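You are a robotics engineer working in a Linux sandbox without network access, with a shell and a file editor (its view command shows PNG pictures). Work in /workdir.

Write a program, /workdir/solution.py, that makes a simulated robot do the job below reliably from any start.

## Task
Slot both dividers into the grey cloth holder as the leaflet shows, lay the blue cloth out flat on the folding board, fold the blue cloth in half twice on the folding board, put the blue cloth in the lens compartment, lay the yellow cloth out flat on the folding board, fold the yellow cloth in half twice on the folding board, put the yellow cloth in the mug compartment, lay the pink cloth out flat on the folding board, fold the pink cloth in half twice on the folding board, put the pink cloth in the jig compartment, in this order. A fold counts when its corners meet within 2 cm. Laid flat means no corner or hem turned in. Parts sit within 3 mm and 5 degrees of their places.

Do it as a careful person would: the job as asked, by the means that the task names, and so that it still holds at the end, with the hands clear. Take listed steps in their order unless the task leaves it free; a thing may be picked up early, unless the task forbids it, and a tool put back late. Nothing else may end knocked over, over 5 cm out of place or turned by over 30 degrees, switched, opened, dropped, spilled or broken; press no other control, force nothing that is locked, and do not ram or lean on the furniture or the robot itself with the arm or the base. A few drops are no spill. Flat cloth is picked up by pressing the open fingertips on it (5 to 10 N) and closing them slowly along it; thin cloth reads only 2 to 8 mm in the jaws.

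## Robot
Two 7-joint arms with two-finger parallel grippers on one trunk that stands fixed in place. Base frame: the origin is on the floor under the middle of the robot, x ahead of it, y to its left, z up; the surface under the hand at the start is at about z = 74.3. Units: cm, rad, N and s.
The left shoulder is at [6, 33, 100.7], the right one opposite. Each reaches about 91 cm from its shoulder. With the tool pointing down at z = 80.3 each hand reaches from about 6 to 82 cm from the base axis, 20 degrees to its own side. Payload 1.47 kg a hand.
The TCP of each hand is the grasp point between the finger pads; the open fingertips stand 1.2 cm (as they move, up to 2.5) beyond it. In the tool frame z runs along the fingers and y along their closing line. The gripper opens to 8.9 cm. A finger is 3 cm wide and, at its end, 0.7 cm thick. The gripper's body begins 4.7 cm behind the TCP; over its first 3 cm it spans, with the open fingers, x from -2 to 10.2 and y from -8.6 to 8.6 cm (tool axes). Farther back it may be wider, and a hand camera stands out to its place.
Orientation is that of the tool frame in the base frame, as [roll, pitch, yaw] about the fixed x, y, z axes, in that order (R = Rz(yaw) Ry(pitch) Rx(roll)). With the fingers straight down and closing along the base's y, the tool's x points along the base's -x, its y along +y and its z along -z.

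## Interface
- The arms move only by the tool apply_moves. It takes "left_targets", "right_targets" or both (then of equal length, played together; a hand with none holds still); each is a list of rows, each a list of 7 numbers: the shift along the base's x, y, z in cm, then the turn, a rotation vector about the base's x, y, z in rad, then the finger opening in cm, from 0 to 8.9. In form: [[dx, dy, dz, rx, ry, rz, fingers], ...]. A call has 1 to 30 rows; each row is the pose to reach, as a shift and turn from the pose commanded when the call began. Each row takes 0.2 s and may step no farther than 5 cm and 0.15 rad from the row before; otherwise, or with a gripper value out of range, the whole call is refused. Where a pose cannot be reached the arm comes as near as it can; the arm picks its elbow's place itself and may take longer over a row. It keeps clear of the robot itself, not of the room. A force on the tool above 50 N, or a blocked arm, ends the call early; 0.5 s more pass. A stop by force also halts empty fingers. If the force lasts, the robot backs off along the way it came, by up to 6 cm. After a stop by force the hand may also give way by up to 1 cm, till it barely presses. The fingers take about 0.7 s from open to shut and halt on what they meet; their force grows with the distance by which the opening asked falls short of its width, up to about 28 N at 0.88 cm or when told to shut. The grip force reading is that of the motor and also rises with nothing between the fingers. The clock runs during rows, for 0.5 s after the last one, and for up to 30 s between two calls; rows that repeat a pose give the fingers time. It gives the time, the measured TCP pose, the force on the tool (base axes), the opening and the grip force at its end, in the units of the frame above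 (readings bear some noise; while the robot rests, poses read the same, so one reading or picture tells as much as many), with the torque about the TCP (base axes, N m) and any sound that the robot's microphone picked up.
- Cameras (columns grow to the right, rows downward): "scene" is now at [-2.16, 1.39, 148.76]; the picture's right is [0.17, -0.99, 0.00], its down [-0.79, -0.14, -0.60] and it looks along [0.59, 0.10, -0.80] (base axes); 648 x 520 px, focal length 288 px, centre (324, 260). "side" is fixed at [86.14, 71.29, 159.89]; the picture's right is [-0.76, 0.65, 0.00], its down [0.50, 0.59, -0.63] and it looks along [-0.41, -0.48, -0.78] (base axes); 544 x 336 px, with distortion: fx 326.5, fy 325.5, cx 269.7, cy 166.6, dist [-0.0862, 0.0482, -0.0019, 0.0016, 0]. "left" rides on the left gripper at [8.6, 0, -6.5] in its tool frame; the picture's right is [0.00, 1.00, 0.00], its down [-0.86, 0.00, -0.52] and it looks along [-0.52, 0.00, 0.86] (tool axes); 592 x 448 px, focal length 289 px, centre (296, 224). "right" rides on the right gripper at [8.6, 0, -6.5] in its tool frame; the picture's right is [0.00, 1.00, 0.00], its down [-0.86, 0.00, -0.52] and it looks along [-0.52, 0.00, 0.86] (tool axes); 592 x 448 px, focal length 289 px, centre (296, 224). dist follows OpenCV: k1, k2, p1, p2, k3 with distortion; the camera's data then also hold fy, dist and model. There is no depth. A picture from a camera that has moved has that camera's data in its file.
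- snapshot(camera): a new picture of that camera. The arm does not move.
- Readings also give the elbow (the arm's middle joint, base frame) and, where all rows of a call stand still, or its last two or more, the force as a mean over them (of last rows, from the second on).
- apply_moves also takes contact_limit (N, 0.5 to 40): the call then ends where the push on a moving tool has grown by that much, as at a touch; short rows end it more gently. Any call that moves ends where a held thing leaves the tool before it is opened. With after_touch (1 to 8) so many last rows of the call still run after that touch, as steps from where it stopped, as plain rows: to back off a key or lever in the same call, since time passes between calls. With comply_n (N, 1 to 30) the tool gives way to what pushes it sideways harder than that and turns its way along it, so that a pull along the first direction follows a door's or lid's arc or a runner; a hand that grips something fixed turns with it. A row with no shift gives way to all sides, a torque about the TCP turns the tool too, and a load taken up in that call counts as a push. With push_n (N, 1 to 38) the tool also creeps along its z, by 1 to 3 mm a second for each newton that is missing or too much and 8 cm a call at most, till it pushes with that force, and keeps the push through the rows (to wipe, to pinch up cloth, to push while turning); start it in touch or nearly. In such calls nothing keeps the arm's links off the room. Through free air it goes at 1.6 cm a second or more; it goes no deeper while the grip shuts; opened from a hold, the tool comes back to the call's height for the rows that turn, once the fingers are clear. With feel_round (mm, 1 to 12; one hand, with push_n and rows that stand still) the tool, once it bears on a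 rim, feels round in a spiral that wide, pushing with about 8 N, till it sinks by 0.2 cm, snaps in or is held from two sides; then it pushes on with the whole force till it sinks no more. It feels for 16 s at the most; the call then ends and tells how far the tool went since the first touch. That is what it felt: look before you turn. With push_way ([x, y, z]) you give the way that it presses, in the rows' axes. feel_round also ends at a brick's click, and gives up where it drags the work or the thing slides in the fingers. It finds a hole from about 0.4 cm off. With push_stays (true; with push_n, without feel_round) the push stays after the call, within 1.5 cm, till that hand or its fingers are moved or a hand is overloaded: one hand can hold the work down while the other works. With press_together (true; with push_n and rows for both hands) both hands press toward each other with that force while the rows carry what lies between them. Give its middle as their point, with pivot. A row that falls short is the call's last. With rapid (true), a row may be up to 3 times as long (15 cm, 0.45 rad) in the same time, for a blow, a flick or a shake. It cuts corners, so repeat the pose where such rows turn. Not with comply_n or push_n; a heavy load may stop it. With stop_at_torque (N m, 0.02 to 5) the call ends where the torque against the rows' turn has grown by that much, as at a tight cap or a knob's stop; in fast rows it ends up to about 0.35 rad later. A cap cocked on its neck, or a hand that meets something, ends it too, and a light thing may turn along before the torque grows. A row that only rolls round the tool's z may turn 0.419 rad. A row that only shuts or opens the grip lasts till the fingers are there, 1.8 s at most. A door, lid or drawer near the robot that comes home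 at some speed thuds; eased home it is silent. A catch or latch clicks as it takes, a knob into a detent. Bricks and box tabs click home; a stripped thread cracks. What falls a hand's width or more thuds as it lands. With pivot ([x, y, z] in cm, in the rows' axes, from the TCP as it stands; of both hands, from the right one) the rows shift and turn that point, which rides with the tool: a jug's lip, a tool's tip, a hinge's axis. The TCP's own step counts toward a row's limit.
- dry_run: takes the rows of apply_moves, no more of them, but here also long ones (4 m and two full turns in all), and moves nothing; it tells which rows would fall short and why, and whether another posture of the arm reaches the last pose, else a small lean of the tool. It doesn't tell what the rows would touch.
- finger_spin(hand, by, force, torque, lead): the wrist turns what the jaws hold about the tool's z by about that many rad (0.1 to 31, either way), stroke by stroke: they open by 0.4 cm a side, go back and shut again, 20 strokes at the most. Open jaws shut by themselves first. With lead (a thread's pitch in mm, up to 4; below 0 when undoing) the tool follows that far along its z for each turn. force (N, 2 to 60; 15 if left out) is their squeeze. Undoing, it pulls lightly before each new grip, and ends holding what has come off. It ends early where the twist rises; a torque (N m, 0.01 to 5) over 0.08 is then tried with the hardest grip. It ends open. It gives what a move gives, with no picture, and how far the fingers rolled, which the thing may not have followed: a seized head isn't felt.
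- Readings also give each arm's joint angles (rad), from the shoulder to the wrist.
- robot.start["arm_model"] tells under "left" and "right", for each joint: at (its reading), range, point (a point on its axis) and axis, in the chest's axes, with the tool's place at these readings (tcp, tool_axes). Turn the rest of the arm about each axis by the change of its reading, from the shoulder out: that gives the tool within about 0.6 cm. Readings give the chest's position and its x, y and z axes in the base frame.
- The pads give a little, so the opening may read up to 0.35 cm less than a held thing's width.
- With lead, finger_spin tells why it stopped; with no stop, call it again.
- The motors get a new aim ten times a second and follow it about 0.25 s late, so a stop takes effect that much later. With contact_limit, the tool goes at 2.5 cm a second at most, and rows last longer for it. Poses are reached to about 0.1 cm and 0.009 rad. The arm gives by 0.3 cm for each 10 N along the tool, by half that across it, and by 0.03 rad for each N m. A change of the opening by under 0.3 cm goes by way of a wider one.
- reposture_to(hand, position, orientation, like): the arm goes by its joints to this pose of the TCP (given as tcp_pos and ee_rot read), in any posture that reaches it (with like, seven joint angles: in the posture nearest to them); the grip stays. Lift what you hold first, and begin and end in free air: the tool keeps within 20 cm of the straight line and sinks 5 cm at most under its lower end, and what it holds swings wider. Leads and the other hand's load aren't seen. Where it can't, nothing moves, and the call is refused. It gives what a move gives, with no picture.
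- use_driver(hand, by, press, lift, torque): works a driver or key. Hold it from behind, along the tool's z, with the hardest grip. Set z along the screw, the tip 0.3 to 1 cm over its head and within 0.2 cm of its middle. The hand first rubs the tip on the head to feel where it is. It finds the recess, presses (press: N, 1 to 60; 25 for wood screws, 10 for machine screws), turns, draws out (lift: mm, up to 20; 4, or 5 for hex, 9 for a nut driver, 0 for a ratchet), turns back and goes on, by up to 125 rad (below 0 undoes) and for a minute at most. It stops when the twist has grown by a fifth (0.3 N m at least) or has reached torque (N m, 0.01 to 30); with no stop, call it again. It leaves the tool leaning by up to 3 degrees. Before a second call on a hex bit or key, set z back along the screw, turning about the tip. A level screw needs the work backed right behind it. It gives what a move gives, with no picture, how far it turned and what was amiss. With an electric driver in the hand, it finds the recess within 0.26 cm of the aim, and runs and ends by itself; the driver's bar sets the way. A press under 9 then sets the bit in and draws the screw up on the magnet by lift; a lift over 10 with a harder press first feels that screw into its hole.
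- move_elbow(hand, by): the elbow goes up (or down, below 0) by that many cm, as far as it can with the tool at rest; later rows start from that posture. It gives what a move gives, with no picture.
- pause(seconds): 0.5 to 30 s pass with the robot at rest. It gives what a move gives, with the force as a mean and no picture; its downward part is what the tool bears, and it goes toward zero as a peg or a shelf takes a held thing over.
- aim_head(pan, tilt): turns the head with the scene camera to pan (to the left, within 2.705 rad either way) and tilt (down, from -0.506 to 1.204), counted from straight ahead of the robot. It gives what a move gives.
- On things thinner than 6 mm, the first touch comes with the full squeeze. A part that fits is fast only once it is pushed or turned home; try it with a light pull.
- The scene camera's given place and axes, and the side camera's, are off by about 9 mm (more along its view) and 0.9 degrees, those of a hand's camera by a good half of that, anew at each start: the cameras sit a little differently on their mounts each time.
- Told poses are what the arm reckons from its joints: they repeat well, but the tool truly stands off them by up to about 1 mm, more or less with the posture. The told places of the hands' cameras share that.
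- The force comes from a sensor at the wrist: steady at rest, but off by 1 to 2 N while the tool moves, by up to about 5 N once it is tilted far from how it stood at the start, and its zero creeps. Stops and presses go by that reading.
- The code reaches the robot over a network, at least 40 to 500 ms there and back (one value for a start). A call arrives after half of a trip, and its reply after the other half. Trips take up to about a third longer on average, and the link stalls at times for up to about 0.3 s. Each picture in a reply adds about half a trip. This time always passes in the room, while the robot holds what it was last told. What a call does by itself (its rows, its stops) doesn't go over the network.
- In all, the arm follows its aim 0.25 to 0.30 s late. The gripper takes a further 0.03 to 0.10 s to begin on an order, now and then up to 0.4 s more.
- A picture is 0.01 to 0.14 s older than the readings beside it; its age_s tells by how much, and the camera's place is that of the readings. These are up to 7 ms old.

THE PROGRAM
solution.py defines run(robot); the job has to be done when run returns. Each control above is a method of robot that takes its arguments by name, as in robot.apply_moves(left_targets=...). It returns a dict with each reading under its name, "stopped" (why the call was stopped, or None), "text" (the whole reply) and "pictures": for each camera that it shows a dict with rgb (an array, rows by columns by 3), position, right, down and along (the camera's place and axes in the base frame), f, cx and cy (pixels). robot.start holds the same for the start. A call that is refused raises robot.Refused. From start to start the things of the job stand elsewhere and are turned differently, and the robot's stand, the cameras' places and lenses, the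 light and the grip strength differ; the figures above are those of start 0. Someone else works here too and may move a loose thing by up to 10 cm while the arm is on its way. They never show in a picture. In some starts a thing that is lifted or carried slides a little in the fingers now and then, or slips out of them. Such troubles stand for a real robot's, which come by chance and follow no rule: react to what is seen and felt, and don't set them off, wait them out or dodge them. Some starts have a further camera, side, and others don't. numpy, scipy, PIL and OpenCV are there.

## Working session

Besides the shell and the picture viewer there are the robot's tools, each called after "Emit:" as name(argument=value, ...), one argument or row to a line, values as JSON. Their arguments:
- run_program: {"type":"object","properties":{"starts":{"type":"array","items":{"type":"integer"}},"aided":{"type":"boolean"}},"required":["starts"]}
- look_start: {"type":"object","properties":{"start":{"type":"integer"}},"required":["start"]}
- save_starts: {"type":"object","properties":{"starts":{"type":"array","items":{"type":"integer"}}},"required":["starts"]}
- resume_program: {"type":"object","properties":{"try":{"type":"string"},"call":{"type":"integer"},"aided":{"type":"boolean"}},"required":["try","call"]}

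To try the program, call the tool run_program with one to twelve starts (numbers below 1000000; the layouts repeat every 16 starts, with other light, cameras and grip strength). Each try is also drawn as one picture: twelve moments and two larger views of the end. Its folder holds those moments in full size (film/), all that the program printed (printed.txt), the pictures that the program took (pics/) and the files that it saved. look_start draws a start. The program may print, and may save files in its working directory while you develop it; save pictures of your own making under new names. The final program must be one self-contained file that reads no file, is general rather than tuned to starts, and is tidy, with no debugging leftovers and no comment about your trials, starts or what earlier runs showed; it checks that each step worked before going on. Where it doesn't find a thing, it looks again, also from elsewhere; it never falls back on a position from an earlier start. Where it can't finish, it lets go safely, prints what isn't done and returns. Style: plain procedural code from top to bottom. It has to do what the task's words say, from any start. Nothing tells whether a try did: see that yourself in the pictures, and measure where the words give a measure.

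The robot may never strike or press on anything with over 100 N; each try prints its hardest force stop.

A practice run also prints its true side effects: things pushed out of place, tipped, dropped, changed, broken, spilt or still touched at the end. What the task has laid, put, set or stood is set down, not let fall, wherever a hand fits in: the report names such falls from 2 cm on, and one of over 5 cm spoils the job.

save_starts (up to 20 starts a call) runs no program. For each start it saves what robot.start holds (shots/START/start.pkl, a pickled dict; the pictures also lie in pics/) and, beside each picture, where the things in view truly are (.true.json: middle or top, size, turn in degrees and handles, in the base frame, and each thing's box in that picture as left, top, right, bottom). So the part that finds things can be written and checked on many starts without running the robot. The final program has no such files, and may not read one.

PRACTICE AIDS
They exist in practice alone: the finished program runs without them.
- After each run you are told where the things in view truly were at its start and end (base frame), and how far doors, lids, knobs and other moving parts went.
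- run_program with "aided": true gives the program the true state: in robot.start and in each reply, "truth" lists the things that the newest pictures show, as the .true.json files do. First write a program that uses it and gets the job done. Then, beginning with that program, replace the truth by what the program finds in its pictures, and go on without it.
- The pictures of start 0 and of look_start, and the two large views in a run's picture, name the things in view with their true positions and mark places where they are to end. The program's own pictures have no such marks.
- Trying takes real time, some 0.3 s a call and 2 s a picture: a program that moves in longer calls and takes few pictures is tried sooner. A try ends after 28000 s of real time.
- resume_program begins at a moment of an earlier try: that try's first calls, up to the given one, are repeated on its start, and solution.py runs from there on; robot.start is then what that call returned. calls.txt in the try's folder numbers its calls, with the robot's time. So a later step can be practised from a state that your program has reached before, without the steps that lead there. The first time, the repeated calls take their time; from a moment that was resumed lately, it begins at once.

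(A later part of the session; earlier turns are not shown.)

```bash
cd /workdir; cat src/40_dividers.py src/45_outline.py
```

```text
# ---------------------------------------------------------------- dividers

def find_divider(view, colour, z, slack):
    """The middle and yaw of a divider's top edge, if it is seen whole near this height, or None."""
    points = level_grid(view["eye"][:2] - (40, 95), view["eye"][:2] + 95, z, 3)
    strength = colourfulness(view, colour) / 0.3
    if colour == "orange":      # its glow tints the table and the dark rack
        strength *= 0.55 * (view["rgb"][..., 0] > 0.33 * np.median(view["rgb"]))
    strength = cv2.morphologyEx(strength, cv2.MORPH_CLOSE, np.ones((5, 5)))
    for outline in patches(resample(view, strength, points)[0] > 1, 100):
        rough = points[outline[:, 1], outline[:, 0], :2]
        short, long = sorted(cv2.minAreaRect(rough.astype(np.float32))[1])
        if short > 12 or abs(long - DIVIDER_LENGTH) > slack + 3:
            continue
        fine = level_grid(rough.min(axis=0) - 1, rough.max(axis=0) + 1, z, 20)
        outline = patches(resample(view, strength, fine)[0] > 1, 0)[0]
        edge = fine[outline[:, 1], outline[:, 0], :2] - view["eye"][:2]
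        along = np.linalg.svd(edge - edge.mean(axis=0), full_matrices=False)[2][0]
        away = np.array([-along[1], along[0]])
        away *= np.sign(edge.mean(axis=0) @ away)
        u, v = edge @ along, edge @ away
        far = (v > v.mean()) & (np.abs(u - u.mean()) < 13)
        for limit in (0.4, 0.2, 0.1):
            line = np.polyfit(u[far], v[far], 1)
            off = np.abs(np.polyval(line, u) - v)
            far = (v > v.mean()) & (off < max(limit * slack, np.percentile(off, 5)))
        ends = u[off < 0.4 * slack]
        if far.sum() < 400 or abs(np.ptp(ends) - DIVIDER_LENGTH) > slack:
            continue
        mid = (ends.min() + ends.max()) / 2
        middle = view["eye"][:2] + mid * along + (np.polyval(line, mid) - DIVIDER_THICK / 2) * away
        return np.array([*middle, z, bearing(along + line[0] * away)])
    return None


def divider_view(job, hand, frame):
    """A close look at a divider, from a little before its face."""
    facing = wrapped(frame[3] + np.pi / 2, azimuth(job, hand, frame), np.pi)
    return look_at(job, hand, frame[:3] - np.append(5 * heading(facing), 0), 30, facing, 0.17 * heading(facing))


def edge_grip(top, yaw, offset, lean, pitch=0.0):
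    """The pose that holds an upright divider by its top edge, some way back from its middle."""
    along = np.append(heading(yaw), 0)
    axes = Rotation.from_rotvec(pitch * along).as_matrix() @ tool_axes(pose(top, 0, yaw, lean * along))
    return pose_of(top[:3] - offset * along - [0, 0, 2.6 - lean], axes, yaw, 0)


def plan_divider(job, frame, seat):
    """Hand, grip and seated pose for a divider, with the hand as upright as its reach allows."""
    def comfortable(hand, q):
        return 21 < stretch(job, hand, q) < ARM_LENGTH - 1.2 and abs(q[3] - azimuth(job, hand, q)) < 2.5

    def yaws(hand, place):
        ahead = azimuth(job, hand, place)
        return sorted((wrapped(place[3] + flip, ahead) for flip in (0, np.pi)), key=lambda yaw: abs(yaw - ahead))

    holds = itertools.product(HANDS, (3.5, 5, 6.5, 8, 9.5), np.arange(0, 0.61, 0.1), np.arange(-8, 9) * 0.03)
    for hand, offset, lean, pitch in sorted(holds, key=lambda h: 3 * SIDE[h[0]] + h[1] / 6 + 2 * h[2] + 90 * h[3] ** 2):
        pairs = itertools.product(yaws(hand, frame), yaws(hand, seat))
        for yaw, seat_yaw in sorted(pairs, key=lambda pair: round(abs(pair[0] - pair[1]) / 1.5)):
            grip, seated = edge_grip(frame, yaw, offset, lean, pitch), edge_grip(seat, seat_yaw, offset, lean)
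            if comfortable(hand, grip) and comfortable(hand, dipped(seated, seat, DIP, 0)):
                return hand, grip, seated
    raise Unfinished("it stands out of reach")


def holds_divider(job, hand):
    return abs(job["reply"][hand + "_opening"] - DIVIDER_THICK) < 0.25


def dipped(q, seat, tilt, depth):
    """A seated pose, raised and tipped so that the divider's near end is this deep under the rim."""
    along = np.append(heading(q[3]), 0)
    corner = seat[:3] - DIVIDER_LENGTH / 2 * along - [0, 0, DIVIDER_HEIGHT]
    turn = Rotation.from_rotvec(tilt * np.cross(along, [0, 0, 1]))
    tip = corner + turn.apply(q[:3] - corner) + [0, 0, DIVIDER_HEIGHT - depth]
    return pose_of(tip, turn.as_matrix() @ tool_axes(q), q[3], 0)


def fetch_divider(job, hand, grip, seated, seat):
    """Pick the divider up and bring it over its slots. True if it is still held there."""
    park(job, [OTHER[hand]])
    ready = changed(grip, opening=2.4)
    move(job, {hand: [changed(ready, by=(*-4 * heading(azimuth(job, hand, grip)), 11)), changed(ready, by=(0, 0, 4))]})
    if not move(job, {hand: ready}, step=1, contact_limit=6):
        return False
    set_fingers(job, [hand], 0, 3)
    if not holds_divider(job, hand):
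        return False
    move(job, {hand: changed(grip, by=(0, 0, 2.5))}, step=0.8)
    along = heading(seated[3])
    offset, lean = (seat - seated[:4])[:2] @ along, seated[4:6] @ along
    over = [edge_grip(seat + [0, 0, 6.5, 0], yaw, offset, lean) for yaw in np.linspace(grip[3], seated[3], 6)]
    move(job, {hand: [changed(grip, z=over[0][2]), *over]}, step=3.5)
    return holds_divider(job, hand)


def pitching_torque(job, hand):
    """The torque on the hand that would turn a held divider in its own plane."""
    return np.array(job["reply"][hand + "_ft_torque"]) @ tool_axes(job["pose"][hand])[:, 1]


def insert_divider(job, hand, seated, seat):
    """Dip the near end into its slot, keep it against the wall and lower the far end into the other."""
    back = -np.append(heading(seated[3]), 0)
    first = changed(dipped(seated, seat, DIP, 1.1), by=-0.3 * back)
    move(job, {hand: changed(first, by=(0, 0, 2.2))}, step=0.7, hold=2)
    free = pitching_torque(job, hand)
    move(job, {hand: first}, step=0.5, hold=2)
    if abs(pitching_torque(job, hand) - free) > 0.24:
        return False
    if move(job, {hand: changed(first, by=1.2 * back)}, step=0.06, contact_limit=3):
        return False
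    shift = (job["pose"][hand] - first)[:3] @ back - 0.3
    level = changed(dipped(seated, seat, 0, 1.3), by=(shift + 0.12) * back)
    move(job, {hand: level}, step=0.2, turn=0.012, push_n=3, push_way=back.tolist())
    level = changed(job["pose"][hand], by=-0.06 * back)
    move(job, {hand: changed(level, z=seated[2] - 0.3)}, step=0.3, comply_n=1.5, contact_limit=12)
    return holds_divider(job, hand) and job["pose"][hand][2] < seated[2] + 0.9


def let_divider_go(job, hand):
    set_fingers(job, [hand], 2.4, 3)
    rise(job, [hand], job["pose"][hand][2] + 4, step=1.5)


def stand_on_board(job, hand, seated, seat):
    """Stand the held divider on the folding board, from where it can be picked up anew."""
    along = heading(seated[3])
    offset, lean = (seat - seated[:4])[:2] @ along, seated[4:6] @ along
    yaw = wrapped(job["board"][3] + np.pi / 2, azimuth(job, hand, job["board"]), np.pi)
    rise(job, [hand], seated[2] + 9, step=0.8)
    way = [edge_grip(seat + [0, 0, 9, 0], a, offset, lean) for a in np.linspace(seated[3], yaw, 6)]
    stood = edge_grip(job["board"] + [0, 0, DIVIDER_HEIGHT, 0], yaw, offset, lean)
    move(job, {hand: [*way, changed(stood, by=(0, 0, 9)), changed(stood, by=(0, 0, 3))]})
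    touch_down(job, hand, stood[2] - 1, force=9)


def pressed_home(job, seat):
    """Press on both ends of a divider. True if they are both level with the holder's rim."""
    yaw = wrapped(seat[3] + np.pi / 2, azimuth(job, "right", seat), np.pi)
    rise(job, ["right"], seat[2] + 6)
    for end in (-13, 13):
        over = within_reach(job, "right", pose(seat[:2] + end * heading(seat[3]), seat[2] + 6, yaw))
        move(job, {"right": [over, changed(over, z=seat[2] + 1.2)]})
        top = touch_down(job, "right", seat[2] - 0.7, force=8)
        rise(job, ["right"], seat[2] + 6)
        if top is None or top > seat[2] + 0.38:
            return False
    return True


def sits_in_slots(job, colour, seat):
    frame = find_divider(divider_view(job, "right", seat), colour, seat[2], 1.5)
    if frame is None:
        return False
    askew = abs(wrapped(frame[3] - seat[3], 0, np.pi)) * DIVIDER_LENGTH / 2
    return abs(into_frame(seat, frame[:3])[1]) + askew < 0.55 and pressed_home(job, frame)


def locate_divider(job, colour):
    """Where a divider stands, from a close look, or None."""
    top = job["board"][2] + DIVIDER_HEIGHT

    def finder(view):
        return find_divider(view, colour, top, 5)

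    park(job)
    frame = head_search(job, finder)
    if frame is None:
        places = from_frame(job["board"], [[16, 0, 0], [16, -20, 0], [16, 20, 0]])
        frame = hand_search(job, finder, [*places, job["holder"][:3]])
    for _ in range(3):
        if frame is None:
            break
        view = divider_view(job, "right", frame)
        close = find_divider(view, colour, top, 1.5)
        if close is not None and np.linalg.norm((close - frame)[:2]) < 5:
            return close
        frame = finder(view)
    return None


def slot_divider(job, colour):
    home = job["holder"] + [0, 0, 0, SLOTS[colour]]
    home[2] = job["level"]["right"] + HOLDER_FLOOR + DIVIDER_HEIGHT
    for aside, askew in ((0, 0), (0, 0), (0, 1), (0, -1), (1, 0), (-1, 0), (0, 0), (0, 0)):
        frame = locate_divider(job, colour)
        if frame is None:
            continue
        seat = home + [*0.25 * aside * heading(home[3] + np.pi / 2), 0, 0.015 * askew]
        hand, grip, seated = plan_divider(job, frame, seat)
        inserted = fetch_divider(job, hand, grip, seated, seat) and insert_divider(job, hand, seated, seat)
        if not inserted and holds_divider(job, hand):
            stand_on_board(job, hand, seated, seat)
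        let_divider_go(job, hand)
        rise(job, [hand], home[2] + 8)
        if inserted:
            park(job, ["left"])
            if sits_in_slots(job, colour, seat):
                return
    raise Unfinished("it would not go into its slots")


# ---------------------------------------------------------------- the shape of a cloth

def cross(a, b):
    return a[..., 0] * b[..., 1] - a[..., 1] * b[..., 0]


def area_of(outline):
    return cross(outline, np.roll(outline, -1, axis=0)).sum() / 2


def depth_in(outline, point):
    """How far a point lies inside an outline; below zero outside."""
    return cv2.pointPolygonTest(outline.astype(np.float32), (float(point[0]), float(point[1])), True)


def cloth_share(view, colour):
    """Per pixel, the part of it that is covered by something of the cloth's colour."""
    sure = colourfulness(view, colour) > (0.45 if colour == "yellow" else 0.25)
    sure = cv2.morphologyEx(sure.astype(np.uint8), cv2.MORPH_OPEN, np.ones((3, 3)))
    tint = cv2.GaussianBlur(view["rgb"].astype(np.float32), (0, 0), 0.6) @ np.float32(TINTS[colour])
    inner, outer = cv2.erode(sure, np.ones((5, 5))), 1 - cv2.dilate(sure, np.ones((7, 7)))
    high, low = (cv2.GaussianBlur(tint * part, (0, 0), 2.5) / (cv2.GaussianBlur(np.float32(part), (0, 0), 2.5) + 1e-4)
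                 for part in (inner, outer))
    share = np.clip((tint - low) / np.maximum(high - low, 12), 0, 1)
    return np.where(inner | outer, inner, share).astype(np.float32)


def evenly_spaced(outline):
    """The outline, smoothed, running anticlockwise, with a point every millimetre."""
    outline = gaussian_filter1d(outline[::int(np.sign(area_of(outline)))], 1.5, axis=0, mode="wrap")
    closed = np.vstack([outline, outline[:1]])
    run = np.append(0, np.cumsum(np.linalg.norm(np.diff(closed, axis=0), axis=1)))
    return np.transpose([np.interp(np.arange(0, run[-1], 0.1), run, c) for c in closed.T])


def cloth_outline(view, colour, z):
    """The outline of the cloth as if it lay at this height, or None. Labels and table legs are too slim for it."""
    share = cloth_share(view, colour)
    points = level_grid((5, -110), (110, 100), z, 2)
    covered = (resample(view, share, points)[0] > 0.5).astype(np.uint8)
    depth = cv2.distanceTransform(covered, cv2.DIST_L2, 5) / 2
    if depth.max() < 3.3:
        return None
    parts = cv2.connectedComponents(covered)[1]
    rough = points[(parts == parts.flat[depth.argmax()]) & (depth > 2.2), :2]
    fine = level_grid(rough.min(axis=0) - 8, rough.max(axis=0) + 8, z, 10)
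    outline = patches(resample(view, share, fine)[0] > 0.5, 0)[0]
    return evenly_spaced(fine[outline[:, 1], outline[:, 0], :2])


def fitted_line(points):
    """A point on the best line through these points, its direction along them, and their scatter."""
    middle = points.mean(axis=0)
    way = np.linalg.svd(points - middle, full_matrices=False)[2][0]
    way *= np.sign((points[-1] - points[0]) @ way)
    return middle, way, np.std(cross(points - middle, way))


def stretch_of(outline, first, last):
    return outline.take(range(first, last if last > first else last + len(outline)), axis=0, mode="wrap")


def corners_of(outline):
    """The outline's corners in turn. Their flaw is 0 if sharp and square, and about 1 if doubtful."""
    before, after = outline - np.roll(outline, 25, axis=0), np.roll(outline, -25, axis=0) - outline
    bend = gaussian_filter1d(np.arctan2(cross(before, after), (before * after).sum(axis=1)), 2, mode="wrap")
    found = []
    for i in np.flatnonzero((bend > 0.5) & (bend == maximum_filter1d(bend, 51, mode="wrap"))):
        a, into, rough_a = fitted_line(stretch_of(outline, i - 55, i - 10))
        b, out, rough_b = fitted_line(stretch_of(outline, i + 10, i + 55))
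        place = a + into * cross(b - a, out) / max(cross(into, out), 0.3)
        blunt = np.linalg.norm(stretch_of(outline, i - 15, i + 15) - place, axis=1).min()
        askew = np.arctan2(cross(into, out), into @ out) - np.pi / 2
        flaw = np.linalg.norm([askew / 0.6, blunt / 1.2, rough_a / 0.35, rough_b / 0.35])
        found.append({"index": i, "place": place if blunt < 0.7 else outline[i], "flaw": min(flaw, 1.5)})
    return found


def edges_of(outline):
    """The long stretches between two corners, with a flaw that is low for a whole edge of the cloth."""
    found = []
    for first, last in itertools.permutations(corners_of(outline), 2):
        chord = last["place"] - first["place"]
        between = stretch_of(outline, first["index"], last["index"])
        bulge = np.abs(cross(between - first["place"], unit(chord))).max()
        spare = np.linalg.norm(chord) - CLOTH
        misfit = spare / 1.5 if spare > 0 else min(-spare / 5, 0.7 - spare / 15)
        if HANDS_APART + 3 < np.linalg.norm(chord) and bulge < 6:
            found.append({"ends": (first["place"], last["place"]), "span": np.linalg.norm(chord),
                          "length": min(max(len(between) / 10, CLOTH + spare), CLOTH + spare + 2, CLOTH),
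                          "flaw": np.linalg.norm([first["flaw"], last["flaw"], bulge / 3, misfit])})
    return found


def quadrangle(outline):
    """The four-sided figure that fits an outline: its corners, anticlockwise."""
    box = cv2.boxPoints(cv2.minAreaRect(outline.astype(np.float32)))
    ends = sorted(np.linalg.norm(outline - corner, axis=1).argmin() for corner in box)
    sides = [stretch_of(outline, first, last) for first, last in zip(ends, np.roll(ends, -1))]
    found = []
    for before, after in zip(sides[-1:] + sides[:-1], sides):
        (a, into, _), (b, out, _) = fitted_line(before[-70:][:62]), fitted_line(after[:70][-62:])
        found.append(a + into * cross(b - a, out) / max(cross(into, out), 0.3))
    return np.array(found)


def side_lengths(figure):
    return np.linalg.norm(np.roll(figure, -1, axis=0) - figure, axis=1)


def fills(outline, sides, slack):
    """True if the outline is that of a rectangle with these two sides, or one that is shorter by up to the slack."""
    figure = quadrangle(outline)
    missing = max(-depth_in(outline, corner) for corner in figure)
    spare = np.sort(side_lengths(figure)) - np.repeat(sorted(sides), 2)
    return (area_of(outline) > np.prod(np.subtract(sides, 0.58 * slack)) and missing < slack / 2
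            and -slack < spare.min() and spare.max() < slack / 2)


def lies_flat(outline, leeway=0.0):
    """True if the outline is that of the whole cloth, with no corner or hem turned in."""
    box = cv2.boxPoints(cv2.minAreaRect(outline.astype(np.float32)))
    diagonals = [unit(corner - box.mean(axis=0)) for corner in box]
    tips = np.array([outline[(outline @ way).argmax()] for way in diagonals])
    blunt = max(np.ptp(cross(outline[(tip - outline) @ way < 1], way)) for tip, way in zip(tips, diagonals))
    return (area_of(outline) > (0.925 - 0.02 * leeway) * CLOTH ** 2 and blunt < 3.4 + 0.6 * leeway
            and side_lengths(tips).min() > CLOTH - 2.1 - 0.7 * leeway)
```

```bash
cd /workdir; for f in exp/dbg.py exp/c3.py exp/once.py exp/e21.py exp/nodiv.py exp/known.py ed.py st.py; do echo "#### $f"; cat $f; done
```

```text
#### exp/dbg.py
import time, pickle, builtins
def log(*a):
    with open("log.txt", "a") as f: f.write(" ".join(map(str, a)) + "\n")
def rnd(a, n=2): return np.round(np.asarray(a, float), n).tolist()
DBG = {"n": 0, "truth": None, "calls": 0}
_send = send
def send(job, rows, **options):
    import inspect
    t = time.time()
    r = _send(job, rows, **options)
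    DBG["truth"] = r.get("truth") or DBG["truth"]; DBG["calls"] += 1
    who = ">".join([f.function for f in inspect.stack(0)[1:5] if f.function not in ("move", "g", "<module>", "_run_code", "_run_module_as_main")][:2][::-1])
    s = f"  #{DBG['calls']} [{who}] t={r['time']}"
    for h in rows:
        s += f" | {h[0]} {rnd(job['pose'][h][:6])} F={r[h+'_wrist_force']} o={r[h+'_opening']} g={r[h+'_grasp_force']}"
        if DBG.get("joints"): s += f" T={r[h+'_ft_torque']} j={rnd(r[h+'_joint angles'])}"
    extra = [l[:170] for l in r["text"].split("\n") if not l.startswith(("time", "stops so far", "left_", "right_", "chest", "head pan", "left joints", "right joints"))]
    extra = ["TOUCH" if "changed by as much as was asked" in e else "!! " + e for e in extra]
    log(s, *extra)
    if DBG.get('show'): show(DBG['show'])
    return r
_photo = photo
def photo(job, camera):
    r = job["robot"].snapshot(camera=camera); DBG["calls"] += 1
    p = dict(r["pictures"][camera], camera=camera)
    DBG["truth"] = r.get("truth") or DBG["truth"]
    DBG["n"] += 1
    p["id"] = DBG["n"]
    d = dict(p, truth=r.get("truth"), mount={h: m.copy() for h, m in job["mount"].items()}, pose={h: q.copy() for h, q in job["pose"].items()}, tag=DBG.get("tag"),
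             known={k: job[k] for k in ("board", "holder", "shoulder", "tint") if k in job})
    d["rgb"] = cv2.imencode(".png", p["rgb"])[1]
    pickle.dump(d, open(f"p{DBG['n']:03d}.pkl", "wb"))
    log(f"  #{DBG['calls']} photo p{DBG['n']:03d} {camera} {DBG.get('tag')}")
    return p
def truth(name):
    T = DBG["truth"]
    for t in (T["things"] if isinstance(T, dict) else T or []):
        if t["name"] == name: return t
def show(name):
    t = truth(name)
    log("   TRUTH", name, None if t is None else {k: t[k] for k in t if k not in ("name", "box", "size")})
def short(r):
    if isinstance(r, np.ndarray): return rnd(r) if r.size < 20 else r.shape
    if isinstance(r, (float, np.floating)): return round(float(r), 2)
    if isinstance(r, np.bool_): return bool(r)
    if isinstance(r, (tuple, list)): return [short(x) for x in r[:6]]
    if isinstance(r, dict): return "view" if "rgb" in r else "job" if "robot" in r else {k: short(x) for k, x in r.items()}
    return r
def traced(*names):
    for name in names:
        def wrap(f, name):
            def g(*a, **k):
                old = DBG.get("tag"); DBG["tag"] = name
                try: r = f(*a, **k)
                finally: DBG["tag"] = old
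                log("@" + name, *[x for x in a if isinstance(x, str)], "->", str(short(r)).replace(",", "").replace("'", "")[:300]); return r
            return g
        globals()[name] = wrap(globals()[name], name)
def layout():
    return int(np.argmin(np.linalg.norm(np.array([[50.0, 13.5, 42.8, 45.5], [50.0, -1.5, 42.3, 26.6], [40.0, -21.5, 33.3, 11.3], [50.0, 13.5, 42.8, 45.9], [45.0, -6.5, 35.3, 20.9], [45.0, 3.5, 35.7, 30.3], [50.0, 3.5, 42.0, 37.3], [45.0, -1.5, 37.6, 30.0], [45.0, 3.5, 39.4, 35.0], [45.0, 3.5, 37.0, 34.0], [45.0, 3.5, 38.0, 36.1], [45.0, 3.5, 36.4, 34.9], [50.0, 13.5, 40.8, 45.5], [40.0, -31.5, 34.0, 3.1], [50.0, 8.5, 44.8, 41.0], [55.0, 3.5, 50.0, 34.2]]) - (truth("folding board")["top"][:2] + truth("blue cloth")["centre"][:2]), axis=1)))
#### exp/c3.py
import os, json
START = int(os.getcwd().split("start")[-1].split("_")[0]) if "start" in os.getcwd() else 0
def mark(job, c, tag):
    t = truth(c + " cloth")
    if t is None: return
    with open("marks.jsonl", "a") as f:
        f.write(json.dumps(dict(start=START, c=c, round=DBG.get("round", 0), call=DBG["calls"], pic=DBG["n"], stage=DBG.get("stage"), tag=tag, K=rnd(np.array(t["own_corners"]) - job["board"][:3]), open=t["lies_open"], top=round(t["top_z"] - 74.3, 1),
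            hands={h: rnd(job["pose"][h][:3] - job["board"][:3]) + [job["reply"][h + "_opening"]] for h in HANDS}, V=V, t=job["reply"]["time"])) + "\n")
def snap(job, hands, tag):
    old = DBG.get("tag"); DBG["tag"] = "z " + tag
    for h in hands: photo(job, h)
    DBG["tag"] = old
def stage(name, c):
    DBG["stage"] = name; DBG["colour"] = c; DBG["tag"] = name + " " + c
def closeup(job, hand, c, xy, tag):
    old = DBG.get("tag"); DBG["tag"] = "c " + tag + " " + c
    look_at(job, hand, [*xy, job["board"][2]], 19)
    DBG["tag"] = old
def corners(c): return np.array(truth(c + " cloth")["own_corners"])[:, :2]
#### exp/once.py
def dump(job, colour):
    stage("dump", colour)
    for _ in range(3):
        o = find_cloth(job, colour, job["board"][:2]); m = middle_of(o)
        if holder_gap(job, m) < 0: return
        park(job, ["left"]); grip = pose(m, job["board"][2], 0, opening=6)
        if hover(job, {"right": grip}) and pinch(job, "right", grip, (0, 0)):
            u = from_frame(job["holder"], [8.6, -8.6, 0])[:2]; q = pose(m, 98, 0)
            move(job, {"right": [q, changed(q, xy=u), changed(q, xy=u, z=80)]}); let_cloth_go(job, ["right"]); return
        let_cloth_go(job, ["right"])
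def put_away(job, colour):
    place = None; DBG["limit"] = job["reply"]["time"] + LIMIT
    try:
        for n in range(3):
            DBG["round"] = n; variants(job, colour, n); stage("L", colour)
            outline = lay_out(job, colour, place); place = job["board"][:2]
            stage("F1", colour); DBG["bad"] = 0
            outline = fold_once(job, colour, outline, n)
            if outline is not None or DBG["bad"]: break
        DBG["limit"] = 1e9
        stage("F2", colour)
        if outline is not None: outline = fold_again(job, colour, outline)
        stage("S", colour)
        if outline is not None and stow(job, colour, outline): return
    except Unfinished as e:
        log("@FAIL", colour, e)
    DBG["limit"] = 1e9
    if colour != "pink": dump(job, colour)
def shake_out(job, *a):
    DBG["bad"] = 1
_find_cloth = find_cloth
def find_cloth(job, *a):
    if job["reply"]["time"] > END or DBG["stage"] == "L" and job["reply"]["time"] > DBG["limit"]: raise Unfinished("time")
    return _find_cloth(job, *a)
#### exp/e21.py
LIMIT, END = 330, 520
def variants(job, colour, n):
    k = START + 5 * list(LABELS).index(colour)
    V["deep"], V["op"] = [(2.0, 5.0), (3.6, 4.0)][k % 2]
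    V["shake"] = 1 + k // 2 % 4
#### exp/nodiv.py
def slot_divider(job, colour): pass
#### exp/known.py
KNOWN = {0: {'mount': {'left': [0.686728893037338, 0.2852685420144246, 0.31852363857296506, -0.011061793020575555, -0.006466524819119706, -0.0005466859512868856], 'right': [-0.1793128363145419, -0.2838646952596092, 0.23255345347593886, 0.002159790018092569, -0.005222611029342372, 0.005160632761524252]}, 'board': [50.01939986526895, 13.367141805811453, 74.34000349276548, -0.0008899234203666515], 'holder': [52.50607981538224, -23.554146667306178, 74.51168896435868, -0.0004801551440326105], 'front': -18.94999999999987, 'level': {'left': 74.38000165526655, 'right': 74.30000533026438}}, 1: {'mount': {'left': [0.18292902889282026, -0.036831341443672984, 0.20981737781427184, -0.005827333504543683, -0.0012836835350824073, 0.004407087674585116], 'right': [0.039461735607596166, -0.2689172273408127, 0.40688517781774025, -0.0015047624287204517, -0.00376540195737258, 0.0033130603646247783]}, 'board': [50.095217185175464, -1.576888820132659, 74.27001535723811, -0.0023418865794383762], 'holder': [52.5883802856675, -38.62102270075759, 74.40734504094671, -0.0011986272894850382], 'front': -19.049999999999873, 'level': {'left': 74.24002270721654, 'right': 74.30000800725968}}, 10: {'mount': {'left': [-0.20748856657266607, -0.054719903237077365, -1.0379466633115702, 0.0054382925483127285, 0.003154220322566219, 0.00692377303165364], 'right': [-0.22435750234194893, -0.06339412651814787, -0.05743807511953605, -0.001124103021098553, 0.008171326890441609, 0.004404590185610818]}, 'board': [44.9676591023787, 3.4712810475492675, 74.27502071122052, 0.0011242199981798145], 'holder': [47.51637881103608, -33.5296619121496, 74.3845581860329, 0.0017223988038682586], 'front': -18.94999999999987, 'level':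 {'left': 74.28002071122052, 'right': 74.27002071122051}}, 13: {'mount': {'left': [0.06576568344355653, -0.4377341422102287, -1.0958428731709322, 0.001887506271643813, 0.0056766811521275756, -0.0017140334019548733], 'right': [0.02506651945810422, 0.26992984300474954, -0.5343347339676037, -0.004726121829306074, 0.007087335041273665, -0.00606352715501635]}, 'board': [39.89539861952646, -31.43212930357444, 74.3431956862535, 0.00046969234153661915], 'holder': [42.40788334930544, -68.47656878327832, 74.49710473009436, 9.836737280437109e-05], 'front': -18.94999999999987, 'level': {'left': 74.38638604224262, 'right': 74.30000533026438}}, 14: {'mount': {'left': [-0.07329995804237853, -0.021499567106794473, -0.11451561207729478, 0.0032748035746081117, -0.0019308306805015415, -0.006698654614578901], 'right': [0.1403573514143649, 0.9838392727477707, -0.6108247183430259, 0.002190702699765975, -0.003782400391073357, 0.0026578889547893433]}, 'board': [49.91885735358881, 8.517312020250987, 74.2900191457155, 0.00066080674610284], 'holder': [52.52678046101257, -28.50458840004876, 74.39158415477162, 0.0012682951897930422], 'front': -18.94999999999987, 'level': {'left': 74.29001145525666, 'right': 74.29002683617435}}, 15: {'mount': {'left': [0.48895065112101416, 0.3731780317076807, -0.06169873654480799, -0.0017731472664603812, 0.01019505591678742, 0.005765376059046134], 'right': [-0.1573865403383916, 0.5685983615378866, -0.550239542259779, 0.0028656188836813255, -0.006559424028808837, 0.0048680382700762425]}, 'board': [54.97688269341856, 3.510759782474318, 74.28000555726359, 0.0009951557056725644], 'holder': [57.46361470848618, -33.47575333372624, 74.44706942216791, 0.001463777535085399], 'front': -18.94999999999987, 'level': {'left': 74.27000800725968, 'right': 74.29000310726752}}, 2: {'mount':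 {'left': [-0.06576080962492427, 0.0388726424478986, -0.17959676447647782, -0.0014644280775117468, -0.005208844006745213, 0.005590731061879428], 'right': [-0.010995462835234568, 0.050213619207577706, -0.8043500932281245, 0.0038862317424589246, -0.0006070787943014367, 0.007132472520559532]}, 'board': [40.01452875038292, -21.52006056045306, 74.32000092926614, 0.001874757459727597], 'holder': [42.48179621100452, -58.47761925613949, 74.41437588073595, 0.0010952734653660245], 'front': -18.94999999999987, 'level': {'left': 74.36000142826539, 'right': 74.28000043026688}}, 4: {'mount': {'left': [0.20906370523199685, -0.4229497847635492, 0.1678578731976464, 0.017947391732111923, 0.004859579653644424, -0.00034241514308016316], 'right': [0.43636198015557304, -0.0360898814754628, -0.2948812685074934, -0.004353353046104984, 0.006975167468981515, -0.0028613649311102925]}, 'board': [44.96813119667472, -6.281248514549981, 74.27000655526162, 0.0006704071453629669], 'holder': [47.60932600631187, -43.37738498302051, 74.42373176383, 0.0021905223106531615], 'front': -18.94999999999987, 'level': {'left': 74.28000800725968, 'right': 74.26000510326355}}, 5: {'mount': {'left': [0.2791991456279988, -0.2989800991281316, 0.08460260572417669, 0.0016317526443720433, 0.0025104556594439144, 0.0015654695823005761], 'right': [-0.05363508387593444, 0.24403664743092982, -0.4237966230501857, -0.0072726438213539, 0.004757276387040904, 0.0034200323611462166]}, 'board': [44.924248912045705, 3.3929566051967766, 74.29001596971895, 0.00039020240589086527], 'holder': [47.479180904492225, -33.5105102472634, 74.35118002790576, -0.0003540560737096327], 'front': -18.94999999999987, 'level': {'left': 74.28002683617436, 'right': 74.30000510326356}}, 6: {'mount': {'left': [-0.31212173258095866, 0.19397875495064065, -0.14744925899443811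, -0.0075915695745883685, -0.002499674053237332, 0.00015576132050427845], 'right': [0.46696670064793677, 0.35368077685025573, 1.0960654381800372, 0.0034350453535312063, -0.006201466793638097, -0.0027954747367583957]}, 'board': [49.94663751593249, 3.4970091126096836, 74.29502806116083, -0.0006273802923498138], 'holder': [52.53662004210933, -33.50061781686597, 74.46689429532773, -0.0005080251981180277], 'front': -18.94999999999987, 'level': {'left': 74.28003541110115, 'right': 74.31002071122052}}, 7: {'mount': {'left': [0.1546744164931009, 0.566848852222531, 0.642443924273515, -0.0016953901373392359, 0.00777721534550909, -0.0035734388025324914], 'right': [-0.1785241247266561, -0.17891722409738703, -0.19617853983475383, 0.0022872546160650044, 0.005200116983042871, 0.0006504860871272251]}, 'board': [44.96944455393079, -1.4854162197506273, 74.2500143592401, -0.0001284073376651142], 'holder': [47.38274677320058, -38.54883537156593, 74.43221015166361, 0.0007796931452720024], 'front': -18.94999999999987, 'level': {'left': 74.30002071122051, 'right': 74.20000800725968}}, 9: {'mount': {'left': [-0.32632730027327994, 0.21814274243308124, -0.5049240600345811, -0.0015726853908014317, -0.0008205856675012039, -0.004652333357512912], 'right': [0.3067892668296103, -0.2912342986043047, -0.35968763185478103, 0.0056154413578651235, 0.011821974144326126, -0.009247492601409052]}, 'board': [45.04725488295308, 3.4795441203721973, 74.33501435924009, 0.0006825688676726216], 'holder': [47.60536907938772, -33.47550452018341, 74.44317366857075, -0.0007601142570678749], 'front': -18.94999999999987, 'level': {'left': 74.33000800725968, 'right': 74.34002071122052}}}
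def resumed(robot):
    job = connect(robot); k = KNOWN[START]
    job["mount"] = {h: np.array(m) for h, m in k["mount"].items()}
    job["board"], job["holder"] = np.array(k["board"]), np.array(k["holder"])
    job["table"] = job["board"][2] - BOARD_THICK; job["level"] = k["level"]; job["front"] = k["front"]; job["others"] = []
    return job
#### ed.py
import re,glob
def sub(name, new):
    for path in glob.glob('/workdir/src/*.py'):
        s=open(path).read()
        m=re.search(r'^def '+name+r'\(.*?(?=^def |^# -----|\Z)', s, re.S|re.M)
        if m:
            open(path,'w').write(s[:m.start()]+(new.strip('\n')+'\n\n\n' if new.strip() else '')+s[m.end():]); return
    raise KeyError(name)
def rep(old, new):
    hits=[p for p in glob.glob('/workdir/src/*.py') for _ in range(open(p).read().count(old))]
    assert len(hits)==1,(old,hits)
    s=open(hits[0]).read(); open(hits[0],'w').write(s.replace(old,new))
#### st.py
from marks import *
D=lambda K,n=2:np.linalg.norm((K[:,None]-K[None])[...,:n],axis=2).max()
def rounds(n):
    for d in sorted(glob.glob(f'/workdir/runs/{int(n):03d}_*'),key=lambda d:int(d.split('start')[-1])):
        try: A=[json.loads(l) for l in open(d+'/marks.jsonl')]
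        except FileNotFoundError: continue
        for m in A: m['K']=np.array(m['K'])
        for c in ('blue','yellow','pink'):
            for r in range(20):
                L=[m for m in A if m['c']==c and m['round']==r]
                if L: yield '%3d%s%d'%(L[0]['start'],c[0],r),L,{(m['stage'],m['tag']):m for m in L}
def idx(t):
    K=t['L','end']['K']; return [int(np.argmax(K[:,0]*sx+K[:,1]*sy)) for sx,sy in ((-1,1),(1,1),(1,-1),(-1,-1))]
if __name__=='__main__':
  for name,L,t in rounds(sys.argv[1]):
    acts=''.join(m['tag'][0]+('%d'%min(99,100*m['open']) if len(sys.argv)>2 else '') for m in L if m['stage']=='L' and re.match('fetch|pull$|turn|spread|unfold|comb|over',m['tag']))
    s=name+' %-6s'%acts
    if ('L','end') in t: s+=' %.2f'%t['L','end']['open']; i=idx(t)
    if ('F1','end') in t:
        K=t['F1','end']['K'][i]; s+=' F1 %s |%s z%.1f'%(f((K[1]-K[0])[:2]),f((K[2]-K[3])[:2]),K[:,2].max())
    elif ('F1','servo') in t: V=t['F1','servo']['V']; s+=' abort %s %s'%(f(V['seen_left']),f(V['seen_right']))
    if ('F2','end') in t:
        K=t['F2','end']['K'][i]; s+=' F2 %s z%.1f D %.1f'%(f((K[3]-K[0])[:2]),K[:,2].max(),D(K))
    if ('S','end') in t: K=t['S','end']['K']; s+=' S %.1f (%.1f)'%(D(K),D(K,3))
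    print(s,'@%d'%L[-1]['t'],*[L[-1]['V'].get(k) for k in sys.argv[3:]])
```

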